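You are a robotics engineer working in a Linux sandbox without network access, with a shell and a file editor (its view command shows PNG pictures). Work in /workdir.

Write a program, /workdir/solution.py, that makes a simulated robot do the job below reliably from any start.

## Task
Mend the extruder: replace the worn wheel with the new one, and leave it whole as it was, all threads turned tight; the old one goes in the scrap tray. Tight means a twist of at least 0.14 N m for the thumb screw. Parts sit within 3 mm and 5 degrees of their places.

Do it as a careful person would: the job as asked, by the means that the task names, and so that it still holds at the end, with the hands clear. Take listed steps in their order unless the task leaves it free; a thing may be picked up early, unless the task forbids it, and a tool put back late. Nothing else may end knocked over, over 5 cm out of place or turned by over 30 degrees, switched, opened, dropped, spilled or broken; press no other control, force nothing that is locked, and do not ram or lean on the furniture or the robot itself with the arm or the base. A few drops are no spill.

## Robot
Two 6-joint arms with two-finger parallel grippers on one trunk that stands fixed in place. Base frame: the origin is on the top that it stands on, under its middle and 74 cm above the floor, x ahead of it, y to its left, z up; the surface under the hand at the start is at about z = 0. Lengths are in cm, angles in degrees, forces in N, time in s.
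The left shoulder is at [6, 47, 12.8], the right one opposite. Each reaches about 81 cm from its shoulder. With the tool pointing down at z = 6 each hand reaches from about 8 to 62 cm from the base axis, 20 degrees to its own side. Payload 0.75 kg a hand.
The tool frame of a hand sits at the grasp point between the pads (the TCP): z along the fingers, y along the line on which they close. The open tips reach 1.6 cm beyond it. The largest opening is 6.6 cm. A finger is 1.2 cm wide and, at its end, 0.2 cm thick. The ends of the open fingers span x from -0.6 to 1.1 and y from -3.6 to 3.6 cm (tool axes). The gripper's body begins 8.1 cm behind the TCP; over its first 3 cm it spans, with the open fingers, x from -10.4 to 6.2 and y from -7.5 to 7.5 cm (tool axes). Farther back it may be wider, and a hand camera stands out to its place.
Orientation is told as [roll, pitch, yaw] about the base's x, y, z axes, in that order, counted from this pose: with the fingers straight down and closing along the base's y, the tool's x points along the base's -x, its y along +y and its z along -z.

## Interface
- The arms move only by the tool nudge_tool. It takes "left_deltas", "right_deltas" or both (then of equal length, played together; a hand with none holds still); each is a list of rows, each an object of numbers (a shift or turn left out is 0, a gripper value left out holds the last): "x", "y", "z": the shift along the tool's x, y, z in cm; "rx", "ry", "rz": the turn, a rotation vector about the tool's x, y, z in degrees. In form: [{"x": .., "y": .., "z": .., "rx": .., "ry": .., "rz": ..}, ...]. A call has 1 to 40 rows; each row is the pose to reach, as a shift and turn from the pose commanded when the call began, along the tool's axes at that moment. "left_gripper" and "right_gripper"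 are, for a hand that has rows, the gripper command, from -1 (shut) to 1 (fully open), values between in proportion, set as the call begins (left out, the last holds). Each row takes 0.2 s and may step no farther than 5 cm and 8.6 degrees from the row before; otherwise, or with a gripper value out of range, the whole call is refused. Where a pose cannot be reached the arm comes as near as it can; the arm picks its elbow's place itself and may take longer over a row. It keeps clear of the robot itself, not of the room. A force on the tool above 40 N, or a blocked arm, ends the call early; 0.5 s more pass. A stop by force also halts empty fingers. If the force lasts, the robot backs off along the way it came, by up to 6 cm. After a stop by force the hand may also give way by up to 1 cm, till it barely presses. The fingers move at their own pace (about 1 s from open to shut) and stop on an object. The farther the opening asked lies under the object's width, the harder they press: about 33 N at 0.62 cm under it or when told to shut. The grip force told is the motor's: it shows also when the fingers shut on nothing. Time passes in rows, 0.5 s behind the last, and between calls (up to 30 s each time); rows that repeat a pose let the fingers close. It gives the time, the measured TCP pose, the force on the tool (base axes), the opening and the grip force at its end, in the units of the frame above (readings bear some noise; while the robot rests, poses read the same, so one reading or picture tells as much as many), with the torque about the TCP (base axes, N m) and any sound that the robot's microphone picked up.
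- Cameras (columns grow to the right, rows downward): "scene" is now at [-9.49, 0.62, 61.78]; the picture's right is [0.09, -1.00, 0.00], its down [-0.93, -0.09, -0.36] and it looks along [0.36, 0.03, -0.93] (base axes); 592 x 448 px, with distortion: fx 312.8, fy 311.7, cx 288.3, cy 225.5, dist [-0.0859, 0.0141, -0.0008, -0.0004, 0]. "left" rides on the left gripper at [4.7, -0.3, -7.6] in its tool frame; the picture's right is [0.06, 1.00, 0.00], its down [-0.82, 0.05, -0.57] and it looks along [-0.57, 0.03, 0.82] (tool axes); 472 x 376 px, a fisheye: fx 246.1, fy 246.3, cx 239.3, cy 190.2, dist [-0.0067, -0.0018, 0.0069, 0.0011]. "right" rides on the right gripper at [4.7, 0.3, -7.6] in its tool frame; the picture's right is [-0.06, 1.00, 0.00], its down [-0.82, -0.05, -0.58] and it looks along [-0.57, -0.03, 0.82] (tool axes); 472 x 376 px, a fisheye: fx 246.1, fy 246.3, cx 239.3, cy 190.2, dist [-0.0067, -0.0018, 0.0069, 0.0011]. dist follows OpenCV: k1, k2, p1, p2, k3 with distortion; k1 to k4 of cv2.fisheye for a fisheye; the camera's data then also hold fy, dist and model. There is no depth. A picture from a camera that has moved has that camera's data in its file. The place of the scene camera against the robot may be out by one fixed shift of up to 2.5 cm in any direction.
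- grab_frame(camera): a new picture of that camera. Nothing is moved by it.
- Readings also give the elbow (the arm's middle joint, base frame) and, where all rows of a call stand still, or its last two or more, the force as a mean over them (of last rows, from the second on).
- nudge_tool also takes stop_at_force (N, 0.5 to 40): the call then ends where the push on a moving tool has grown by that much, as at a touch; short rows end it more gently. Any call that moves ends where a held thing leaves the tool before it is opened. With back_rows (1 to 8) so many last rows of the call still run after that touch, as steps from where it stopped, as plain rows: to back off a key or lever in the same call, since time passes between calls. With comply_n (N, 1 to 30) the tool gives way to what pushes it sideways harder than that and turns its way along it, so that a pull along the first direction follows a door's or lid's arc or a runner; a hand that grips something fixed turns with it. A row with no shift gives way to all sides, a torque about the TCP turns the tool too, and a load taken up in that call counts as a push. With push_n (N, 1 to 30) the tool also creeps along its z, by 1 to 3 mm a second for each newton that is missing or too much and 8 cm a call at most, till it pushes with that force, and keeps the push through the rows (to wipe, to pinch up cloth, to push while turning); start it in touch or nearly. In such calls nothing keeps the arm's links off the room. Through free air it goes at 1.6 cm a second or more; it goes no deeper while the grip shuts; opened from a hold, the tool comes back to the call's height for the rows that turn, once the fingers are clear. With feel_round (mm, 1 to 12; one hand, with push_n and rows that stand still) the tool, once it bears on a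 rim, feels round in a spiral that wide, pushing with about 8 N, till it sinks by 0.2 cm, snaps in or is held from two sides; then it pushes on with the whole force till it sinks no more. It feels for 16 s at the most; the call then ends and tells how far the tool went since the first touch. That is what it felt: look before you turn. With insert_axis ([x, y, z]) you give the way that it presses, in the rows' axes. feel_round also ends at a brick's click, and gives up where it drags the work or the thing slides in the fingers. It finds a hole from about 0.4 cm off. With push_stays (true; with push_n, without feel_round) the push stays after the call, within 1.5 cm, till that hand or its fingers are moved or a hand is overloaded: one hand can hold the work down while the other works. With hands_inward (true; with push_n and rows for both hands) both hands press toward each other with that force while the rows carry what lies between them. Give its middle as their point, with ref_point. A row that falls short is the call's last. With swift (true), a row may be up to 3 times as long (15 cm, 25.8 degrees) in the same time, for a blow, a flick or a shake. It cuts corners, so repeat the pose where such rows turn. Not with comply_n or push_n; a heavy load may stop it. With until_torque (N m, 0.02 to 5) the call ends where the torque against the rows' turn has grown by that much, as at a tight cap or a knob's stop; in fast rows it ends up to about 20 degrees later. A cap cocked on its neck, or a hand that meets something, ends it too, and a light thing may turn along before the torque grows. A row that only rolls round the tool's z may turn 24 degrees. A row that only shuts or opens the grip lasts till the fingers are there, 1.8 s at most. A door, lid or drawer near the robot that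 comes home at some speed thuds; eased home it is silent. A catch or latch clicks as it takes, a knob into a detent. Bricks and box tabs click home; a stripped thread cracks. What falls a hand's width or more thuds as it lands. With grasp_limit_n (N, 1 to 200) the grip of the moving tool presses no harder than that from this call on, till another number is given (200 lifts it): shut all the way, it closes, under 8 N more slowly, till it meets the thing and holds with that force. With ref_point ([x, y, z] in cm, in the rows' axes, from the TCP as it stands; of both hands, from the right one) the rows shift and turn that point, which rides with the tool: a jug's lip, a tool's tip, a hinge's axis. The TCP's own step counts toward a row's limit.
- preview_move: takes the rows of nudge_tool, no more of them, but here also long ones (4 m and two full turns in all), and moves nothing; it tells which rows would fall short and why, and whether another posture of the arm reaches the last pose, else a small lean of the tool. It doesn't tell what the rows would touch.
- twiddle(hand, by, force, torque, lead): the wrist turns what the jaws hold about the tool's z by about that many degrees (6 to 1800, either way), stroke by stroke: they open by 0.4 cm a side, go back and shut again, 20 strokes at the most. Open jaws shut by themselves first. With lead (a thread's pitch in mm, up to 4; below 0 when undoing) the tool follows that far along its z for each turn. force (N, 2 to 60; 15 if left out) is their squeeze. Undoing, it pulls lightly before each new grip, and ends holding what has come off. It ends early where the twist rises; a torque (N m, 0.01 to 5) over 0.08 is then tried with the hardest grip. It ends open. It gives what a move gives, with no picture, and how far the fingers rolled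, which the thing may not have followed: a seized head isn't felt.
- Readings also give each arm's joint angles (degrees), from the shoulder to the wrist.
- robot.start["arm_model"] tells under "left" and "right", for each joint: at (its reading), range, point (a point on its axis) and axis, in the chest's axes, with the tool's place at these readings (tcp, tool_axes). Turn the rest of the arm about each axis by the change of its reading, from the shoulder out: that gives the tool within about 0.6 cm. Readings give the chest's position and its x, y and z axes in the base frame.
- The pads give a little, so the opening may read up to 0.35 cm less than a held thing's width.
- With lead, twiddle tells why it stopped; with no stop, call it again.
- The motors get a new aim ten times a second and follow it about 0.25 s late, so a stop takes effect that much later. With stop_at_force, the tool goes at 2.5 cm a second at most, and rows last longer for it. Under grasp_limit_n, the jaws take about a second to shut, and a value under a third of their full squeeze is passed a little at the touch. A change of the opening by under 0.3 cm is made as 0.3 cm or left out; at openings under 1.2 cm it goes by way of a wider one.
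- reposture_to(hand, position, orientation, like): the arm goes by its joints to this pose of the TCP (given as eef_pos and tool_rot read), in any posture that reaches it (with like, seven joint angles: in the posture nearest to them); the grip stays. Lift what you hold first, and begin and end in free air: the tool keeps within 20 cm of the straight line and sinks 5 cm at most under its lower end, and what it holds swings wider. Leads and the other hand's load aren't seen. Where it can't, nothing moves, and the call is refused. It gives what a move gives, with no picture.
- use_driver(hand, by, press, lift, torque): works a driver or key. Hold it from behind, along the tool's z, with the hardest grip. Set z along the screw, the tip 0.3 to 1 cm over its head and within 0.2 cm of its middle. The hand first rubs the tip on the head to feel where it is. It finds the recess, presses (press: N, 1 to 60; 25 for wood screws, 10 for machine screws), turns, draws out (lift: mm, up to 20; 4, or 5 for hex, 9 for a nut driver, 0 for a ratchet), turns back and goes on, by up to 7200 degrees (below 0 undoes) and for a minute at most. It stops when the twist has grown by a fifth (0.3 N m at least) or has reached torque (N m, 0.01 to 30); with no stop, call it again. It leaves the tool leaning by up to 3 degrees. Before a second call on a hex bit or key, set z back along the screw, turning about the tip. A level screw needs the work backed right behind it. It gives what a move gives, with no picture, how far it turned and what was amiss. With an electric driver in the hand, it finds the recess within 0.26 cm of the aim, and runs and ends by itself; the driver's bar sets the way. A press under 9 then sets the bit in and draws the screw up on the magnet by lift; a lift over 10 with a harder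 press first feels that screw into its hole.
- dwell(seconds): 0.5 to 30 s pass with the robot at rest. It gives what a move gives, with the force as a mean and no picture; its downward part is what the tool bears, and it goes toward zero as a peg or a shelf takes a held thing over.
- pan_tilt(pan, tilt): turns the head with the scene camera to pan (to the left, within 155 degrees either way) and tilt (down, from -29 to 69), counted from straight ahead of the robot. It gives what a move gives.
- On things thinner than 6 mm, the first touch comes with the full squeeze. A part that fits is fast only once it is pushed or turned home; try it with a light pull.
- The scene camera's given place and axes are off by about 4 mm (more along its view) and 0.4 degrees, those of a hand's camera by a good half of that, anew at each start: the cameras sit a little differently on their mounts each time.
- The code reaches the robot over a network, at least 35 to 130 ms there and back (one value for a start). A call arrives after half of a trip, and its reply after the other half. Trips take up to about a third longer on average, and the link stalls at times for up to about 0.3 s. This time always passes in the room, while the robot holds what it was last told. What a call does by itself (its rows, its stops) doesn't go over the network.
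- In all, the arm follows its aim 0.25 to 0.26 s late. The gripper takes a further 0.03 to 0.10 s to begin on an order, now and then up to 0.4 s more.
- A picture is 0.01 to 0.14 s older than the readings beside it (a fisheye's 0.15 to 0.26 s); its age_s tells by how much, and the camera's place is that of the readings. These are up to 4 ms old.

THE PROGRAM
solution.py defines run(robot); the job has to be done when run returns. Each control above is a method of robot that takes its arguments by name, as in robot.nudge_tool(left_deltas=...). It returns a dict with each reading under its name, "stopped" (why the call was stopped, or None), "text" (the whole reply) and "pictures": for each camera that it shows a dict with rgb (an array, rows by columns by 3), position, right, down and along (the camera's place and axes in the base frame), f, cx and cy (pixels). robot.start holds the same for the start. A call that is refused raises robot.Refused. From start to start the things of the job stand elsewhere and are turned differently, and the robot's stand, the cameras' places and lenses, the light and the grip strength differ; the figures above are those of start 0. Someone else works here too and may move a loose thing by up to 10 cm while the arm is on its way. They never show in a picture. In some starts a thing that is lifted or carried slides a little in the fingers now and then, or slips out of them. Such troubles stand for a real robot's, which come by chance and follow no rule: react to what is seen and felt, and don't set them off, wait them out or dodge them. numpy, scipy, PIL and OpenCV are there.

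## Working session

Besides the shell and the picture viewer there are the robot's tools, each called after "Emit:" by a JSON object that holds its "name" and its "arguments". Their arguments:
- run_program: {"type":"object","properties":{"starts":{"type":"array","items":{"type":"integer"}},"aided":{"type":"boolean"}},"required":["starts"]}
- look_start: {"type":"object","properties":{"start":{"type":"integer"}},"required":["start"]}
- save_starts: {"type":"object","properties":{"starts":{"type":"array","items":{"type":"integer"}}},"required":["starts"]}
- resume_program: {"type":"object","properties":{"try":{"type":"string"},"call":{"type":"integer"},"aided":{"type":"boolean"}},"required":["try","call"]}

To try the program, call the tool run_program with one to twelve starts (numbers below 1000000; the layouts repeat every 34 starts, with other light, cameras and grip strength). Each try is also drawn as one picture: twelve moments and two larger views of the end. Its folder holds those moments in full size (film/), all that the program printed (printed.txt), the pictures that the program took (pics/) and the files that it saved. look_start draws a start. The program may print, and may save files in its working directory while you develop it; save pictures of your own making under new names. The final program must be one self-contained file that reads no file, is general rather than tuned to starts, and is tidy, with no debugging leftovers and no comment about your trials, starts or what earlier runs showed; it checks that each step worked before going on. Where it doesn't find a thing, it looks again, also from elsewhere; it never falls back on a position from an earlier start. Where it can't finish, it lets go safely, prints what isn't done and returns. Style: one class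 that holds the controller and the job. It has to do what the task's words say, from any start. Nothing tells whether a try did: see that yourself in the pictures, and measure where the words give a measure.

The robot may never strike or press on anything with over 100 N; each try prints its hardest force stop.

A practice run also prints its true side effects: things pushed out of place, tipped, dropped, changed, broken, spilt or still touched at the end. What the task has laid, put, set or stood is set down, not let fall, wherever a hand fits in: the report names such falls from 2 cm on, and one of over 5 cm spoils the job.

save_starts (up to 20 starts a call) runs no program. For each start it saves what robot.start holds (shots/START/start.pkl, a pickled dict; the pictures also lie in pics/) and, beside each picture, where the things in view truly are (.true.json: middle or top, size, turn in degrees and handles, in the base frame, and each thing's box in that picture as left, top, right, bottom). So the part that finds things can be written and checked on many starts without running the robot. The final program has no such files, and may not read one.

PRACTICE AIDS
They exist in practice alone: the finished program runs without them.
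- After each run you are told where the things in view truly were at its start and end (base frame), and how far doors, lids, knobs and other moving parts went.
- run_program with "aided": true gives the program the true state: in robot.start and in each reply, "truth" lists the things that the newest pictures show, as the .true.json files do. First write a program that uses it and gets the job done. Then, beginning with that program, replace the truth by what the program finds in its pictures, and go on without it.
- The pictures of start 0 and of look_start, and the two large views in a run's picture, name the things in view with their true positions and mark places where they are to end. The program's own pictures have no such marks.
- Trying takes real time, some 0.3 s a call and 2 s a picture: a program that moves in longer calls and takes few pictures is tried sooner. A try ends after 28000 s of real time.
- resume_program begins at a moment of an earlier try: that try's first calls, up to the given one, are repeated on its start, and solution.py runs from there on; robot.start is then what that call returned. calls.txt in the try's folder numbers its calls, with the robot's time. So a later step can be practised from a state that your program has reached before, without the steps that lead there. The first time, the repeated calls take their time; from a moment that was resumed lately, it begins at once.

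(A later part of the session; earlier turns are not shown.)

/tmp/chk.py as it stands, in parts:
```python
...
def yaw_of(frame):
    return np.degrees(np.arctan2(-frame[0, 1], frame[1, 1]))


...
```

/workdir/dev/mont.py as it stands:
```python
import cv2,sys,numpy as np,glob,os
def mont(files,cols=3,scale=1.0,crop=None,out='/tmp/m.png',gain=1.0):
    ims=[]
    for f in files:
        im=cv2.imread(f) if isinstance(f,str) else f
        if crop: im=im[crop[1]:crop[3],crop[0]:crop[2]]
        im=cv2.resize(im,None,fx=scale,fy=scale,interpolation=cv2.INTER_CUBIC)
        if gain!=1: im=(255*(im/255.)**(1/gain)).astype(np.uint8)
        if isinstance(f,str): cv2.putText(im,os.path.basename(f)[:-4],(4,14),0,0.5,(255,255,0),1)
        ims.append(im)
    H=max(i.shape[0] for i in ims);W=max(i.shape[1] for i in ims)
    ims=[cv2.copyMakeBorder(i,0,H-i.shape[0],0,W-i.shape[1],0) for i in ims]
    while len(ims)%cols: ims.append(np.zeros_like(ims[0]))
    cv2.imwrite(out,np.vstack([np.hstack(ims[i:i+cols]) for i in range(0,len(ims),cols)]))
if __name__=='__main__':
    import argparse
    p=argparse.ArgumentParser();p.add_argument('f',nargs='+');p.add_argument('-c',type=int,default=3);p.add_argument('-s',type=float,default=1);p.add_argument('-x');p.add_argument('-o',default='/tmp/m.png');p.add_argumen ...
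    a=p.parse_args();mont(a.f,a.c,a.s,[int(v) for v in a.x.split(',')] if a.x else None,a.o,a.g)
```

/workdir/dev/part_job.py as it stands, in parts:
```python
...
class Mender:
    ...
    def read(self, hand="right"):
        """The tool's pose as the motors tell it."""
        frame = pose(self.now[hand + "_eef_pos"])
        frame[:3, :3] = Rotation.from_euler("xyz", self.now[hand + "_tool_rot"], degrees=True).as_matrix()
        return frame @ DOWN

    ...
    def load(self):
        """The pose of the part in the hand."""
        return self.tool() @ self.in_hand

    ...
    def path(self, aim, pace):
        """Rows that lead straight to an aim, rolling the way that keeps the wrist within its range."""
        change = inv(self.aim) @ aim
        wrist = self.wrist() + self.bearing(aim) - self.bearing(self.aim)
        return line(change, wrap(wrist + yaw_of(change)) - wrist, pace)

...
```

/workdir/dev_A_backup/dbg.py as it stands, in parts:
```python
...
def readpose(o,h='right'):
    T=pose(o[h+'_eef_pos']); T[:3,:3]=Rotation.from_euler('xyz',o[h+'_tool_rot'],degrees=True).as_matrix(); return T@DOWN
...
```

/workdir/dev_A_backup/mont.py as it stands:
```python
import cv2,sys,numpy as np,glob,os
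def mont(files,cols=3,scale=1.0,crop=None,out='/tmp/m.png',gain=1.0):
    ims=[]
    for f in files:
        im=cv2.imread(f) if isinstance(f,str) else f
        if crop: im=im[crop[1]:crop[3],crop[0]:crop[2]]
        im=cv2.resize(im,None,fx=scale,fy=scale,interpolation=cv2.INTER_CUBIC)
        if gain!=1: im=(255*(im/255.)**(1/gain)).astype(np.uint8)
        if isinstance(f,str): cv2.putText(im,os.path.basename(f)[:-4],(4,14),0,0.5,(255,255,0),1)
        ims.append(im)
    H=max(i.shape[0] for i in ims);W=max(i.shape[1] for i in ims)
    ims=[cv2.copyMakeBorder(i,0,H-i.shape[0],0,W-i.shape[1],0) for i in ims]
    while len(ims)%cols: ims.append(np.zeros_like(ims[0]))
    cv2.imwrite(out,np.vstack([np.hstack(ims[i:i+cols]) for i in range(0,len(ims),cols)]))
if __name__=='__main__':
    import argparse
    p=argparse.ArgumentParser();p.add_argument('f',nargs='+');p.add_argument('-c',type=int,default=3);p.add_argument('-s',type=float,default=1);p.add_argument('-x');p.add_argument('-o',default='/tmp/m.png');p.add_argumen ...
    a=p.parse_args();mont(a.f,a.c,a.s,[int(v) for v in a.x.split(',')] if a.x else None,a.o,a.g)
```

```bash
cd /workdir; cat > /tmp/mesh.py <<'E'
import sys,pickle,re,numpy as np
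sys.path.insert(0,'/workdir/dev')
from dbg import *
for run in sys.argv[1:]:
    L=pickle.load(open('runs/%s/log.pkl'%run,'rb'))
    ks=[int(l.split()[0]) for l in open('runs/%s/detail.txt'%run) if 'floor 7.30' in l]
    print(run)
    for k in range(ks[0]-2,ks[-1]+1):
        o=L[k]['out']
        if 'right_eef_pos' in o: print(k,'yaw %.1f'%yaw_of(readpose(o)),'aim %.1f'%yaw_of(L[k]['cmd']),o['right_eef_pos'],o['right_contact_force'],o['right_torque'],o['right_joint angles'][-1])
    for k,l in enumerate(L):
        if 'truth' in l['out'] and l['name']=='grab_frame':
            g=[t for t in l['out']['truth'] if t['name']=='reduction gear']
            if g and (k<25 or ks[0]-30<k<ks[-1]+40): print('  pic',k,g[0]['centre'],g[0]['yaw'],g[0]['tilt'])
E
python3 /tmp/mesh.py 036_start26 038_start15; ls runs/036_start26 | head -30
```

```text
036_start26
387 yaw 87.8 aim 87.9 [12.25, -5.76, 10.63] [-0.4, -7.0, 9.2] [-0.24, 0.03, 0.01] -5.8
388 yaw 87.9 aim 87.8 [12.24, -5.78, 10.41] [-1.7, -7.8, 12.1] [-0.22, 0.1, 0.04] -5.6
389 yaw 89.7 aim 87.7 [12.23, -5.79, 10.38] [-0.6, -10.4, 10.0] [-0.16, 0.07, -0.09] -7.5
390 yaw 90.4 aim 90.2 [12.21, -5.79, 10.34] [-0.9, -10.6, 14.0] [-0.3, 0.05, -0.01] -8.1
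391 yaw 92.8 aim 90.7 [12.21, -5.79, 10.28] [-1.0, -11.3, 13.0] [-0.28, 0.08, -0.06] -10.5
392 yaw 93.0 aim 93.2 [12.21, -5.79, 10.27] [-1.7, -12.0, 16.8] [-0.35, 0.12, -0.03] -10.7
393 yaw 95.2 aim 93.1 [12.19, -5.76, 10.25] [-2.2, -10.8, 18.4] [-0.37, 0.07, -0.01] -12.9
394 yaw 95.5 aim 95.6 [12.18, -5.75, 10.23] [-1.3, -14.5, 21.8] [-0.46, 0.09, 0.03] -13.2
395 yaw 98.2 aim 95.6 [12.14, -5.71, 10.14] [-0.6, -13.6, 20.9] [-0.46, 0.09, 0.1] -15.8
396 yaw 98.1 aim 98.1 [12.15, -5.7, 10.12] [-1.6, -12.6, 23.5] [-0.43, 0.08, 0.09] -15.7
397 yaw 100.0 aim 97.6 [12.13, -5.67, 10.1] [-1.4, -13.7, 22.7] [-0.46, -0.01, -0.01] -17.8
398 yaw 100.1 aim 100.1 [12.12, -5.68, 10.1] [-1.5, -13.0, 24.2] [-0.42, 0.05, -0.03] -17.8
399 yaw 101.9 aim 100.4 [12.1, -5.66, 10.08] [-2.4, -16.1, 22.5] [-0.19, 0.01, -0.14] -19.5
400 yaw 103.0 aim 102.9 [12.09, -5.65, 10.06] [-3.9, -14.2, 26.6] [-0.48, 0.03, -0.12] -20.6
401 yaw 105.1 aim 103.7 [12.06, -5.61, 10.02] [-3.8, -13.1, 25.1] [-0.52, 0.0, -0.18] -22.7
402 yaw 105.5 aim 106.2 [12.06, -5.61, 10.01] [-4.2, -13.1, 29.6] [-0.47, -0.05, -0.16] -23.1
403 yaw 107.4 aim 106.3 [12.05, -5.61, 10.0] [-4.2, -17.4, 26.2] [-0.09, -0.04, -0.23] -24.9
404 yaw 108.2 aim 108.8 [12.04, -5.61, 9.99] [-4.7, -16.3, 32.2] [-0.22, -0.02, -0.13] -25.8
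405 yaw 108.8 aim 109.1 [12.05, -5.59, 10.03] [-3.7, -10.9, 3.2] [-0.05, -0.07, -0.07] -26.4
406 yaw 109.3 aim 109.1 [12.07, -5.58, 10.38] [-2.3, -1.1, -4.8] [0.11, 0.07, -0.02] -26.9
407 yaw 109.3 aim 109.1 [12.08, -5.64, 11.4] [-2.4, -1.8, -4.0] [0.1, 0.0, -0.01] -26.9
408 yaw 109.2 aim 109.1 [12.31, -5.46, 12.62] [-0.2, -1.0, -2.7] [0.13, 0.02, -0.04] -26.9
409 yaw 109.1 aim 109.1 [12.32, -5.25, 15.17] [0.1, -0.5, -3.0] [0.09, -0.08, -0.01] -26.9
410 yaw 109.0 aim 109.2 [12.24, -5.43, 15.5] [0.8, 6.0, -0.2] [0.15, -0.07, 0.0] -26.9
411 yaw 88.3 aim 109.1 [12.2, -5.74, 15.41] [-0.4, 5.1, 0.7] [-0.03, 0.01, 0.01] -6.2
412 yaw 88.3 aim 88.0 [12.2, -5.77, 15.42] [-0.2, -0.7, -2.8] [0.12, -0.02, 0.02] -6.2
415 yaw 88.3 aim 88.0 [12.24, -5.78, 15.44] [0.2, 5.9, 0.8] [0.03, 0.04, -0.06] -6.2
416 yaw 107.4 aim 88.3 [12.16, -5.85, 15.35] [1.3, 4.0, 0.1] [-0.04, -0.05, 0.0] -25.2
417 yaw 107.4 aim 107.6 [12.16, -5.85, 15.38] [-0.4, -2.2, -2.1] [0.05, -0.04, 0.04] -25.2
419 yaw 107.4 aim 107.6 [12.04, -5.48, 14.03] [0.7, 2.3, 1.6] [-0.13, 0.06, -0.02] -24.8
420 yaw 107.8 aim 107.5 [12.02, -5.54, 12.78] [0.9, 0.4, 1.0] [-0.11, 0.05, -0.02] -25.1
422 yaw 107.8 aim 107.7 [12.01, -5.53, 12.25] [-0.3, -4.1, -0.3] [-0.07, 0.01, 0.02] -25.1
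423 yaw 107.5 aim 107.5 [12.03, -5.48, 12.37] [0.4, 0.5, -3.1] [0.15, -0.05, -0.01] -25.0
424 yaw 107.5 aim 107.3 [12.03, -5.55, 12.23] [1.5, 5.4, 0.6] [-0.12, 0.04, 0.02] -25.0
425 yaw 107.9 aim 107.5 [12.07, -5.52, 12.08] [-0.1, -0.8, 0.8] [-0.04, 0.0, -0.02] -25.4
426 yaw 107.6 aim 107.7 [12.09, -5.52, 11.74] [0.5, -1.8, 1.2] [-0.02, 0.01, 0.02] -25.1
427 yaw 107.6 aim 107.5 [12.06, -5.48, 11.6] [0.8, -0.8, 11.9] [-0.33, -0.01, 0.03] -25.1
428 yaw 107.6 aim 107.6 [12.04, -5.51, 12.64] [-0.2, -0.1, -2.3] [0.14, 0.02, -0.01] -24.9
430 yaw 107.6 aim 107.7 [11.99, -5.55, 12.37] [-0.3, 1.9, 1.0] [-0.11, 0.0, 0.01] -24.9
431 yaw 107.6 aim 107.6 [11.99, -5.55, 12.36] [-0.1, -2.2, -1.0] [0.12, -0.02, 0.01] -24.9
432 yaw 107.6 aim 107.5 [11.99, -5.53, 12.43] [-1.2, -4.4, -1.8] [0.13, -0.03, 0.03] -24.9
433 yaw 107.6 aim 107.4 [12.13, -5.53, 12.18] [-0.2, 1.3, 2.6] [-0.12, 0.03, -0.04] -25.0
434 yaw 107.1 aim 107.3 [12.13, -5.47, 11.63] [0.4, 1.1, 2.2] [-0.08, 0.0, -0.01] -24.6
435 yaw 107.2 aim 107.2 [12.11, -5.43, 11.6] [1.6, -0.5, 14.7] [-0.33, 0.03, -0.03] -24.6
436 yaw 107.6 aim 107.6 [11.85, -5.49, 12.6] [0.6, 1.7, -2.6] [0.02, 0.02, -0.01] -24.8
437 yaw 107.7 aim 107.9 [11.9, -5.52, 12.65] [0.3, 0.1, -2.0] [0.1, 0.0, -0.01] -24.9
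439 yaw 107.7 aim 107.8 [12.06, -5.6, 12.61] [-0.5, 1.3, 2.1] [-0.12, -0.03, 0.03] -25.2
440 yaw 107.5 aim 107.6 [12.08, -5.66, 12.4] [-0.8, 1.5, 1.5] [-0.08, 0.03, 0.01] -24.9
441 yaw 107.5 aim 107.4 [12.06, -5.62, 12.08] [-0.2, 0.4, 1.9] [-0.15, 0.03, 0.0] -24.9
442 yaw 107.5 aim 107.4 [12.07, -5.61, 11.66] [0.0, -0.8, 0.9] [0.04, 0.01, 0.0] -24.9
443 yaw 107.5 aim 107.4 [12.06, -5.63, 11.3] [-0.2, 1.3, 1.6] [-0.11, 0.05, -0.05] -24.9
444 yaw 107.5 aim 107.4 [12.09, -5.61, 10.82] [0.0, 1.7, 2.5] [-0.08, 0.06, 0.04] -24.9
445 yaw 107.5 aim 107.4 [12.06, -5.6, 10.5] [0.7, 0.0, 2.5] [-0.18, -0.01, 0.03] -25.2
446 yaw 107.6 aim 107.4 [12.06, -5.61, 10.2] [0.5, 1.6, 4.0] [-0.16, 0.02, -0.01] -25.0
447 yaw 107.6 aim 107.5 [12.05, -5.57, 10.08] [-0.8, -0.8, 5.2] [-0.27, 0.02, -0.03] -25.0
448 yaw 107.6 aim 107.5 [12.05, -5.57, 10.04] [-1.3, -3.3, 16.1] [-0.19, -0.01, -0.03] -25.0
449 yaw 109.4 aim 107.4 [12.04, -5.57, 10.03] [-2.0, -4.1, 14.1] [-0.09, -0.04, -0.16] -26.9
450 yaw 110.0 aim 109.9 [12.03, -5.58, 10.04] [-2.1, -5.7, 20.3] [-0.23, -0.02, -0.12] -27.5
451 yaw 112.9 aim 110.6 [12.01, -5.55, 9.39] [-1.0, -1.2, 8.9] [-0.22, 0.01, -0.04] -30.3
452 yaw 113.0 aim 113.1 [11.99, -5.59, 9.4] [-1.1, 5.2, 4.0] [-0.26, -0.02, 0.03] -30.3
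  pic 5 [12.0, -6.0, 7.8] -90.0 0
  pic 7 [12.0, -6.0, 7.8] -90.0 0
  pic 9 [12.0, -6.0, 7.8] -90.0 0
  pic 12 [12.0, -6.0, 7.8] -90.0 0
  pic 14 [12.0, -6.0, 7.8] -90.0 0
  pic 19 [12.0, -6.0, 7.8] -90.0 0
  pic 21 [12.0, -6.0, 7.8] -90.0 0
  pic 24 [12.0, -6.0, 7.8] -90.0 0
  pic 363 [11.8, -5.8, 14.5] -97.0 1
  pic 366 [12.0, -5.8, 10.7] -97.0 0
  pic 377 [12.0, -6.0, 10.6] -98.0 5
  pic 413 [11.9, -6.2, 13.8] -114.0 3
  pic 418 [12.1, -6.3, 13.8] -95.0 3
  pic 421 [12.0, -5.9, 11.2] -95.0 4
  pic 429 [12.0, -5.9, 11.1] -95.0 3
  pic 438 [11.8, -5.9, 11.1] -95.0 4
  pic 461 [12.0, -6.0, 7.8] -89.0 0
  pic 463 [12.0, -6.0, 7.8] -89.0 0
  pic 465 [12.0, -6.0, 7.8] -89.0 0
  pic 474 [12.0, -6.0, 7.8] -89.0 0
  pic 477 [12.0, -6.0, 7.8] -89.0 0
  pic 479 [12.0, -6.0, 7.8] -89.0 0
  pic 483 [12.0, -6.0, 7.8] -89.0 0
  pic 486 [12.0, -6.0, 7.8] -89.0 0
038_start15
444 yaw 86.3 aim 86.2 [11.81, -5.7, 10.59] [-0.2, -0.6, 6.6] [-0.1, 0.01, 0.04] -5.0
445 yaw 86.6 aim 86.2 [11.82, -5.75, 10.48] [-0.3, -3.9, 13.2] [-0.19, 0.02, 0.04] -5.6
446 yaw 88.4 aim 86.2 [11.82, -5.73, 10.46] [-0.3, -4.5, 12.7] [-0.19, 0.08, -0.01] -7.5
447 yaw 88.9 aim 88.7 [11.82, -5.74, 10.45] [-0.4, -3.1, 15.4] [-0.2, 0.05, -0.01] -7.9
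448 yaw 91.3 aim 89.1 [11.82, -5.73, 10.44] [-1.0, -2.7, 13.6] [-0.18, -0.03, -0.08] -10.3
449 yaw 91.6 aim 91.6 [11.81, -5.72, 10.43] [-0.8, -5.8, 18.8] [-0.23, 0.02, -0.02] -10.6
450 yaw 93.5 aim 91.6 [11.84, -5.72, 10.41] [-1.3, -6.5, 14.7] [-0.09, 0.01, -0.13] -12.5
451 yaw 94.1 aim 94.1 [11.82, -5.72, 10.39] [-2.0, -7.5, 22.3] [-0.25, 0.08, -0.06] -12.7
452 yaw 96.2 aim 94.4 [11.81, -5.7, 10.38] [-1.4, -7.1, 21.5] [-0.3, -0.02, -0.19] -14.8
453 yaw 96.6 aim 96.9 [11.8, -5.7, 10.36] [-1.2, -10.1, 26.5] [-0.42, -0.02, -0.06] -15.4
454 yaw 98.8 aim 97.0 [11.77, -5.68, 10.31] [-1.3, -8.5, 25.7] [-0.4, 0.02, -0.14] -17.5
455 yaw 99.1 aim 99.5 [11.76, -5.67, 10.27] [-1.6, -6.4, 27.9] [-0.36, -0.05, -0.1] -17.9
456 yaw 101.3 aim 99.5 [11.77, -5.66, 10.25] [-1.0, -6.3, 29.6] [-0.3, -0.1, -0.21] -20.2
457 yaw 101.9 aim 102.0 [11.76, -5.59, 9.61] [-0.3, -0.1, 19.5] [-0.2, 0.04, 0.06] -20.8
458 yaw 101.9 aim 102.0 [11.8, -5.61, 9.59] [1.1, -1.1, 13.7] [0.03, 0.01, -0.02] -20.7
  pic 5 [12.0, -6.0, 7.8] -90.0 0
  pic 7 [12.0, -6.0, 7.8] -90.0 0
  pic 9 [12.0, -6.0, 7.8] -90.0 0
  pic 12 [12.0, -6.0, 7.8] -90.0 0
  pic 14 [12.0, -6.0, 7.8] -90.0 0
  pic 19 [12.0, -6.0, 7.8] -90.0 0
  pic 21 [12.0, -6.0, 7.8] -90.0 0
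  pic 421 [24.8, -17.1, 0.8] -1.0 0
  pic 423 [24.9, -17.0, 0.8] -1.0 0
  pic 429 [11.9, -6.2, 14.7] -60.0 1
  pic 432 [12.0, -5.9, 10.9] -61.0 0
  pic 464 [12.0, -6.0, 7.8] -53.0 0
  pic 466 [12.0, -6.0, 7.8] -53.0 0
  pic 468 [12.0, -6.0, 7.8] -53.0 0
  pic 478 [12.0, -6.0, 7.8] -53.0 0
  pic 484 [12.0, -6.0, 7.8] -53.0 0
  pic 489 [12.0, -6.0, 7.8] -53.0 0
  pic 493 [12.0, -6.0, 7.8] -53.0 0
  pic 496 [12.0, -6.0, 7.8] -53.0 0
calls.txt
detail.txt
film
film.png
log.pkl
pics
printed.txt
solution.py
state_find_the_extruder.pkl
state_fit_the_bridge.pkl
state_fit_the_gear.pkl
state_fit_the_left_screw.pkl
state_fit_the_new_wheel.pkl
state_fit_the_right_screw.pkl
state_look_over_the_top.pkl
state_put_the_worn_wheel_in_the_tray.pkl
state_take_off_the_bridge.pkl
state_take_off_the_gear.pkl
state_take_out_the_left_screw.pkl
state_take_out_the_right_screw.pkl
state_take_the_hand_away.pkl
state_tighten_the_left_screw.pkl
state_tighten_the_right_screw.pkl
```

```bash
cd /workdir; cat > /tmp/gy.py <<'E'
import glob,pickle,re,numpy as np
Y=[];first=[]
for f in sorted(glob.glob('runs/0[23]*_start*/log.pkl')):
    try: d=open(f.replace('log.pkl','detail.txt')).read()
    except: continue
    ks=[(int(l.split()[0]),float(l.split('->')[1].split()[0])) for l in d.split('\n') if 'floor 7.30' in l]
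    if not ks: continue
    L=pickle.load(open(f,'rb')); g=[(k,t) for k,l in enumerate(L) if l['name']=='grab_frame' for t in l['out'].get('truth',[]) if t['name']=='reduction gear']
    a=[t for k,t in g if k<ks[0][0]]; b=[t for k,t in g if k>ks[-1][0]]
    if a and b: print(f[5:16],a[-1]['yaw'],'->',b[0]['yaw'],len(ks)); Y.append(b[0]['yaw']+90)
Y=np.array(Y)
for n in range(16,64): 
    r=np.exp(1j*np.radians(Y)*n).mean()
    if abs(r)>.35: print(n,abs(r),np.degrees(np.angle(r))/n)
E
python3 /tmp/gy.py; ls start0/pics; cat runs/036_start26/printed.txt
```

```text
032_start1/ -89.0 -> -91.0 1
032_start22 -90.0 -> -89.0 1
032_start24 -91.0 -> -91.0 1
034_start10 -97.0 -> -91.0 4
034_start16 -93.0 -> -89.0 2
034_start26 -82.0 -> -78.0 2
034_start27 -95.0 -> -90.0 3
034_start3/ -90.0 -> -90.0 1
034_start6/ -136.0 -> -127.0 5
034_start9/ -106.0 -> -102.0 4
036_start26 -98.0 -> -89.0 11
036_start27 -91.0 -> -91.0 1
036_start31 -90.0 -> -89.0 1
036_start33 -108.0 -> -103.0 5
036_start6/ -90.0 -> -91.0 1
036_start9/ -110.0 -> -102.0 6
037_start1/ -150.0 -> -151.0 1
037_start11 -91.0 -> -90.0 1
037_start12 -74.0 -> -65.0 3
037_start2/ -90.0 -> -90.0 1
037_start4/ -16.0 -> -17.0 1
037_start5/ -90.0 -> -90.0 1
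037_start7/ -90.0 -> -89.0 1
037_start8/ -88.0 -> -89.0 1
038_start13 -90.0 -> -91.0 1
038_start14 -89.0 -> -89.0 1
038_start15 -61.0 -> -53.0 7
038_start17 -93.0 -> -89.0 3
038_start4/ -90.0 -> -90.0 1
038_start5/ -89.0 -> -89.0 1
16 0.5484202476150055 0.905657751730297
17 0.5817850813911143 0.7503624820957695
18 0.6306295132800052 0.3719747093393547
19 0.6714954536516128 0.2647595691178272
20 0.6656621166262128 0.46379458840568466
21 0.6282228831625759 0.6787853901004096
22 0.6038335457245941 0.6002315023210596
23 0.6296104423965989 0.2924587346712876
24 0.6815165613409907 0.10494791607325459
25 0.7012748300863569 0.12399587391050187
26 0.6979984383988153 0.20279050546066626
27 0.7337677076017834 0.1939876586402125
28 0.8310972517195934 0.12350792551622591
29 0.9203337042338469 0.09235517802014566
30 0.9075960938597435 0.10526856128975845
31 0.7893435864966358 0.11315583062358883
32 0.6617355597363547 0.08472857027623183
33 0.6122758315005791 0.0651927398959035
34 0.6276674531683732 0.09779218382701658
35 0.630804326688118 0.11057817916519554
36 0.5878894666233192 0.020260881346440426
37 0.54892431237321 -0.1392515385953766
38 0.5580185909812275 -0.17773573642192064
39 0.5899396242890497 -0.04059518689987798
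40 0.5916274721640572 0.11011593800414957
41 0.5324142691448944 0.13407554037590275
42 0.45096977968647084 0.025257799476180138
43 0.4038532999839959 -0.008614309560458533
44 0.4018661903330582 0.21734190475850126
45 0.4386270611965764 0.49101536716800726
46 0.47195134283542634 0.5448592390426806
47 0.49220437909480863 0.3841653415681816
48 0.5225089449222081 0.2252207816533808
49 0.5336852971833033 0.23806019556189603
50 0.50805079435855 0.3726719582920454
51 0.47091807598506763 0.4473624502582995
52 0.4593930099560392 0.32964668673818154
53 0.5003350666027043 0.1532845509316963
54 0.5468939508900584 0.10162879073909714
55 0.5567366796362181 0.1512949831131814
56 0.5635782520499466 0.19276042901050733
57 0.617193797126261 0.16176551462144056
58 0.7041907093118798 0.11485652487970191
59 0.7369530794307678 0.10625231688342303
60 0.6557438524302003 0.12648482448291573
61 0.5107840566593568 0.14337798582717812
62 0.4117327748091265 0.13369538445143136
63 0.40734599032405405 0.12752696313164583
000_left.json
000_left.png
000_right.json
000_right.png
000_scene.json
000_scene.png
fit the gear: the gear does not go down to its seat
The extruder is mended.
```

```bash
cd /workdir; grep -H -E "choose.*crowd (0\.[3-9]|[1-9])" runs/03[3-8]*/detail.txt | cut -c6-200 | sed 's/detail.txt://' ; ls shots | head -50 | tr '\n' ' '; ls /tmp/*.py
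```

```text
033_start13/ 246   341 choose [18.19  1.9   3.25] yaw -30 axis [-0.56  0.32 -0.77] cost 4.2 crowd 1.5 strain 0.0 12 options 0.0 s
033_start13/ 274   379 choose [ 28.08 -18.43   3.7 ] yaw 90 axis [ 0.  0. -1.] cost 1.2 crowd 1.5 strain 0.0 12 options 0.0 s
033_start13/ 293   405 choose [27.07  4.07  3.7 ] yaw 90 axis [ 0.  0. -1.] cost 1.5 crowd 1.5 strain 4.2 12 options 0.0 s
033_start13/ 303   417 choose [26.14  3.77  3.25] yaw -180 axis [ 0.64  0.   -0.77] cost 4.7 crowd 0.3 strain 0.3 12 options 0.0 s
033_start17/ 199   288 choose [ 30.58 -19.14   3.7 ] yaw 90 axis [ 0.  0. -1.] cost 0.7 crowd 1.5 strain 0.0 12 options 0.0 s
033_start17/ 206   293 choose [ 29.64 -19.44   3.25] yaw 180 axis [ 0.64 -0.   -0.77] cost 4.4 crowd 0.5 strain 0.0 12 options 0.0 s
033_start17/ 226   317 choose [ 17.45 -17.3    3.25] yaw -60 axis [-0.32  0.56 -0.77] cost 7.3 crowd 0.3 strain 0.0 12 options 0.0 s
033_start17/ 254   354 choose [12.08  7.03  3.7 ] yaw 90 axis [ 0.  0. -1.] cost 2.8 crowd 0.6 strain 3.4 12 options 0.0 s
033_start17/ 264   366 choose [12.54  5.92  3.25] yaw -60 axis [-0.32  0.56 -0.77] cost 6.2 crowd 1.4 strain 0.0 12 options 0.0 s
033_start19/ 248   355 choose [ 22.67 -11.8    3.25] yaw -60 axis [-0.32  0.56 -0.77] cost 5.4 crowd 1.3 strain 0.0 12 options 0.0 s
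033_start2/ 264   349 choose [ 16.88 -14.26   3.25] yaw -30 axis [-0.56  0.32 -0.77] cost 4.6 crowd 1.1 strain 0.0 12 options 0.0 s
033_start2/ 284   374 choose [ 16.61 -19.16   3.25] yaw -30 axis [-0.56  0.32 -0.77] cost 6.2 crowd 0.7 strain 0.0 12 options 0.0 s
033_start21/ 222   311 choose [ 15.32 -34.24   3.7 ] yaw 89 axis [ 0.  0. -1.] cost 1.2 crowd 1.5 strain 4.2 12 options 0.0 s
033_start21/ 267   366 choose [13.51  1.49  3.25] yaw -61 axis [-0.31  0.56 -0.77] cost 6.7 crowd 1.8 strain 0.0 12 options 0.0 s
033_start4/ 268   372 choose [ 30.17 -20.16   3.7 ] yaw 90 axis [ 0.  0. -1.] cost 2.0 crowd 1.5 strain 0.0 12 options 0.0 s
033_start4/ 278   386 choose [ 29.23 -20.45   3.25] yaw 180 axis [ 0.64 -0.   -0.77] cost 3.8 crowd 0.5 strain 0.0 12 options 0.0 s
033_start5/ 242   343 choose [ 14.81 -17.83   3.25] yaw 179 axis [ 0.64 -0.01 -0.77] cost 4.1 crowd 0.9 strain 0.0 12 options 0.0 s
033_start5/ 263   354 choose [ -9.27 -13.86   3.7 ] yaw 59 axis [ 0.  0. -1.] cost 1.0 crowd 1.5 strain 0.0 12 options 0.0 s
033_start5/ 273   369 choose [-10.36 -14.11   3.25] yaw 179 axis [ 0.64 -0.01 -0.77] cost 3.9 crowd 1.5 strain 0.0 12 options 0.0 s
033_start8/ 258   338 choose [ 15.86 -13.53   3.7 ] yaw -60 axis [ 0.  0. -1.] cost 5.6 crowd 0.7 strain 0.0 12 options 0.0 s
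033_start8/ 267   349 choose [ 16.18 -14.09   3.25] yaw -60 axis [-0.32  0.56 -0.77] cost 5.4 crowd 0.5 strain 0.0 12 options 0.0 s
033_start8/ 274   355 choose [ 11.89 -31.02   3.7 ] yaw 120 axis [ 0.  0. -1.] cost 1.6 crowd 0.3 strain 3.0 12 options 0.0 s
034_start16/ 269   356 choose [27.51 -1.28  2.2 ] yaw -165 axis [ 0.  0. -1.] cost 3.5 crowd 1.1 strain 0.0 120 options 0.2 s
034_start27/ 404   485 choose [41.   -5.79  3.14] yaw 90 axis [ 0.    0.26 -0.97] cost 7.5 crowd 1.5 strain 0.0 120 options 0.2 s
034_start27/ 408   489 choose [28.2   5.    3.14] yaw 75 axis [ 0.07  0.25 -0.97] cost 8.0 crowd 1.5 strain 0.4 120 options 0.1 s
034_start27/ 415   496 choose [5.7 4.8 2.8] yaw 30 axis [-0.43 -0.25 -0.87] cost 17.0 crowd 0.8 strain 6.4 120 options 0.1 s
034_start27/ 420   503 choose [  4.   -33.99   2.8 ] yaw 90 axis [-0.   -0.5  -0.87] cost 15.0 crowd 0.5 strain 0.0 120 options 0.0 s
034_start27/ 425   510 choose [  8.2  -13.4    3.14] yaw 75 axis [ 0.07  0.25 -0.97] cost 8.0 crowd 0.5 strain 0.0 120 options 0.2 s
034_start33/ 455   490 choose [  1.38 -13.01   1.9 ] yaw -15 axis [-0.48  0.13 -0.87] cost 18.5 crowd 0.6 strain 0.0 120 options 0.5 s
034_start33/ 478   516 choose [10.23 -4.57 11.04] yaw 90 axis [-0.   -0.5  -0.87] cost 0.0 crowd 1.5 strain 1.6 2 options 0.0 s
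034_start9/ 221   301 choose [23.95 -9.62  2.51] yaw 90 axis [ 0.  0. -1.] cost 6.3 crowd 0.3 strain 0.0 1040 options 0.1 s
034_start9/ 550   618 choose [ -8.  -28.9   3.1] yaw 90 axis [ 0.  0. -1.] cost 0.0 crowd 1.5 strain 0.0 120 options 0.2 s
036_start33/ 293   372 choose [10.23 -5.23 11.54] yaw 90 axis [-0.01  0.   -1.  ] cost 0.0 crowd 1.1 strain 0.0 2 options 0.0 s
036_start33/ 354   430 choose [10.2  -5.13 11.62] yaw 90 axis [ 0.01  0.   -1.  ] cost 0.0 crowd 1.1 strain 0.0 2 options 0.0 s
036_start33/ 406   479 choose [10.19 -5.   10.99] yaw 90 axis [-0.    0.01 -1.  ] cost 0.0 crowd 1.1 strain 0.0 2 options 0.0 s
036_start33/ 469   540 choose [10.12 -0.49 12.52] yaw 91 axis [-0.01 -0.   -1.  ] cost 0.0 crowd 1.5 strain 0.0 2 options 0.0 s
036_start9/ 228   308 choose [24.01 -9.67  2.44] yaw 91 axis [-0.  0. -1.] cost 6.3 crowd 0.3 strain 0.0 1040 options 0.1 s
037_start2/ 923  1018 choose [12.72  1.83  2.04] yaw 90 axis [-0.  0. -1.] cost 45.0 crowd 1.3 strain 0.0 8 options 0.0 s
037_start2/ 955  1052 choose [12.79  1.92  2.04] yaw 90 axis [-0.  0. -1.] cost 45.0 crowd 1.4 strain 0.0 8 options 0.0 s
037_start2/ 983  1081 choose [12.7   1.91  2.04] yaw 90 axis [-0.  0. -1.] cost 45.0 crowd 1.4 strain 0.0 8 options 0.0 s
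037_start2/1012  1111 choose [12.72  1.83  2.04] yaw 90 axis [-0.  0. -1.] cost 45.0 crowd 1.3 strain 0.0 8 options 0.0 s
037_start7/ 317   427 choose [18.31 -0.48  2.2 ] yaw -165 axis [ 0.  0. -1.] cost 3.5 crowd 0.8 strain 0.0 120 options 0.1 s
037_start7/ 477   596 choose [21.75 -8.7   1.75] yaw 100 axis [ 0.  0. -1.] cost 0.3 crowd 0.7 strain 0.0 10 options 0.0 s
038_start14/ 314   417 choose [20.14  2.95  2.2 ] yaw 151 axis [ 0.  0. -1.] cost 2.0 crowd 0.9 strain 0.9 120 options 0.1 s
038_start14/ 483   586 choose [ 14.38 -16.73   1.75] yaw -179 axis [ 0.64  0.01 -0.77] cost 14.5 crowd 0.9 strain 0.0 8 options 0.0 s
038_start17/ 510   595 choose [ 20.96 -25.79   1.47] yaw -180 axis [ 0.64  0.   -0.77] cost 73.0 crowd 1.3 strain 0.0 96 options 0.1 s
038_start17/ 551   624 choose [ 10.94 -18.     1.92] yaw -180 axis [-0.77  0.   -0.64] cost 56.9 crowd 1.0 strain 0.0 6240 options 1.8 s
038_start17/ 618   720 choose [19.11 -6.2   1.47] yaw 15 axis [-0.62 -0.17 -0.77] cost 72.5 crowd 1.5 strain 0.0 96 options 0.2 s
038_start17/ 713   837 choose [19.8  -5.61  1.59] yaw 140 axis [ 0.49 -0.41 -0.77] cost 26.7 crowd 1.8 strain 0.0 8 options 0.0 s
038_start17/ 727   853 choose [19.86 -5.68  1.59] yaw 134 axis [ 0.45 -0.46 -0.77] cost 26.5 crowd 1.9 strain 0.0 8 options 0.0 s
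038_start17/ 742   870 choose [19.79 -5.76  1.59] yaw 137 axis [ 0.47 -0.44 -0.77] cost 26.6 crowd 1.8 strain 0.0 8 options 0.0 s
038_start17/ 757   887 choose [19.83 -5.71  1.59] yaw 134 axis [ 0.45 -0.46 -0.77] cost 26.5 crowd 2.0 strain 0.0 8 options 0.0 s
038_start17/ 773   905 choose [19.82 -5.61  1.59] yaw 134 axis [ 0.45 -0.46 -0.77] cost 26.5 crowd 2.0 strain 0.0 8 options 0.0 s
038_start4/ 562   680 choose [ 1.43 -9.61  3.1 ] yaw -120 axis [ 0.  0. -1.] cost 5.0 crowd 0.4 strain 0.0 120 options 0.1 s
038_start5/ 584   707 choose [  1.89 -22.88   1.75] yaw 90 axis [-0.   -0.64 -0.77] cost 11.5 crowd 0.3 strain 0.0 8 options 0.0 s
0 1 10 11 12 13 14 15 16 17 18 19 2 20 21 22 23 24 25 26 27 28 29 3 30 31 32 33 4 5 6 7 8 9 /tmp/a.py
/tmp/b.py
/tmp/blk.py
/tmp/blk2.py
/tmp/blk3.py
/tmp/blk4.py
/tmp/blk5.py
/tmp/blk6.py
/tmp/c.py
/tmp/chk.py
/tmp/data.py
/tmp/fb.py
/tmp/fb2.py
/tmp/gy.py
/tmp/lying.py
/tmp/mesh.py
/tmp/part_job_034.py
/tmp/part_job_037.py
/tmp/pecks.py
/tmp/pecks2.py
/tmp/s.py
/tmp/scan.py
/tmp/setd.py
/tmp/stats.py
/tmp/t_body.py
/tmp/t_gear.py
/tmp/t_hand.py
/tmp/t_m2.py
/tmp/t_match.py
/tmp/t_survey.py
/tmp/v1.py
```

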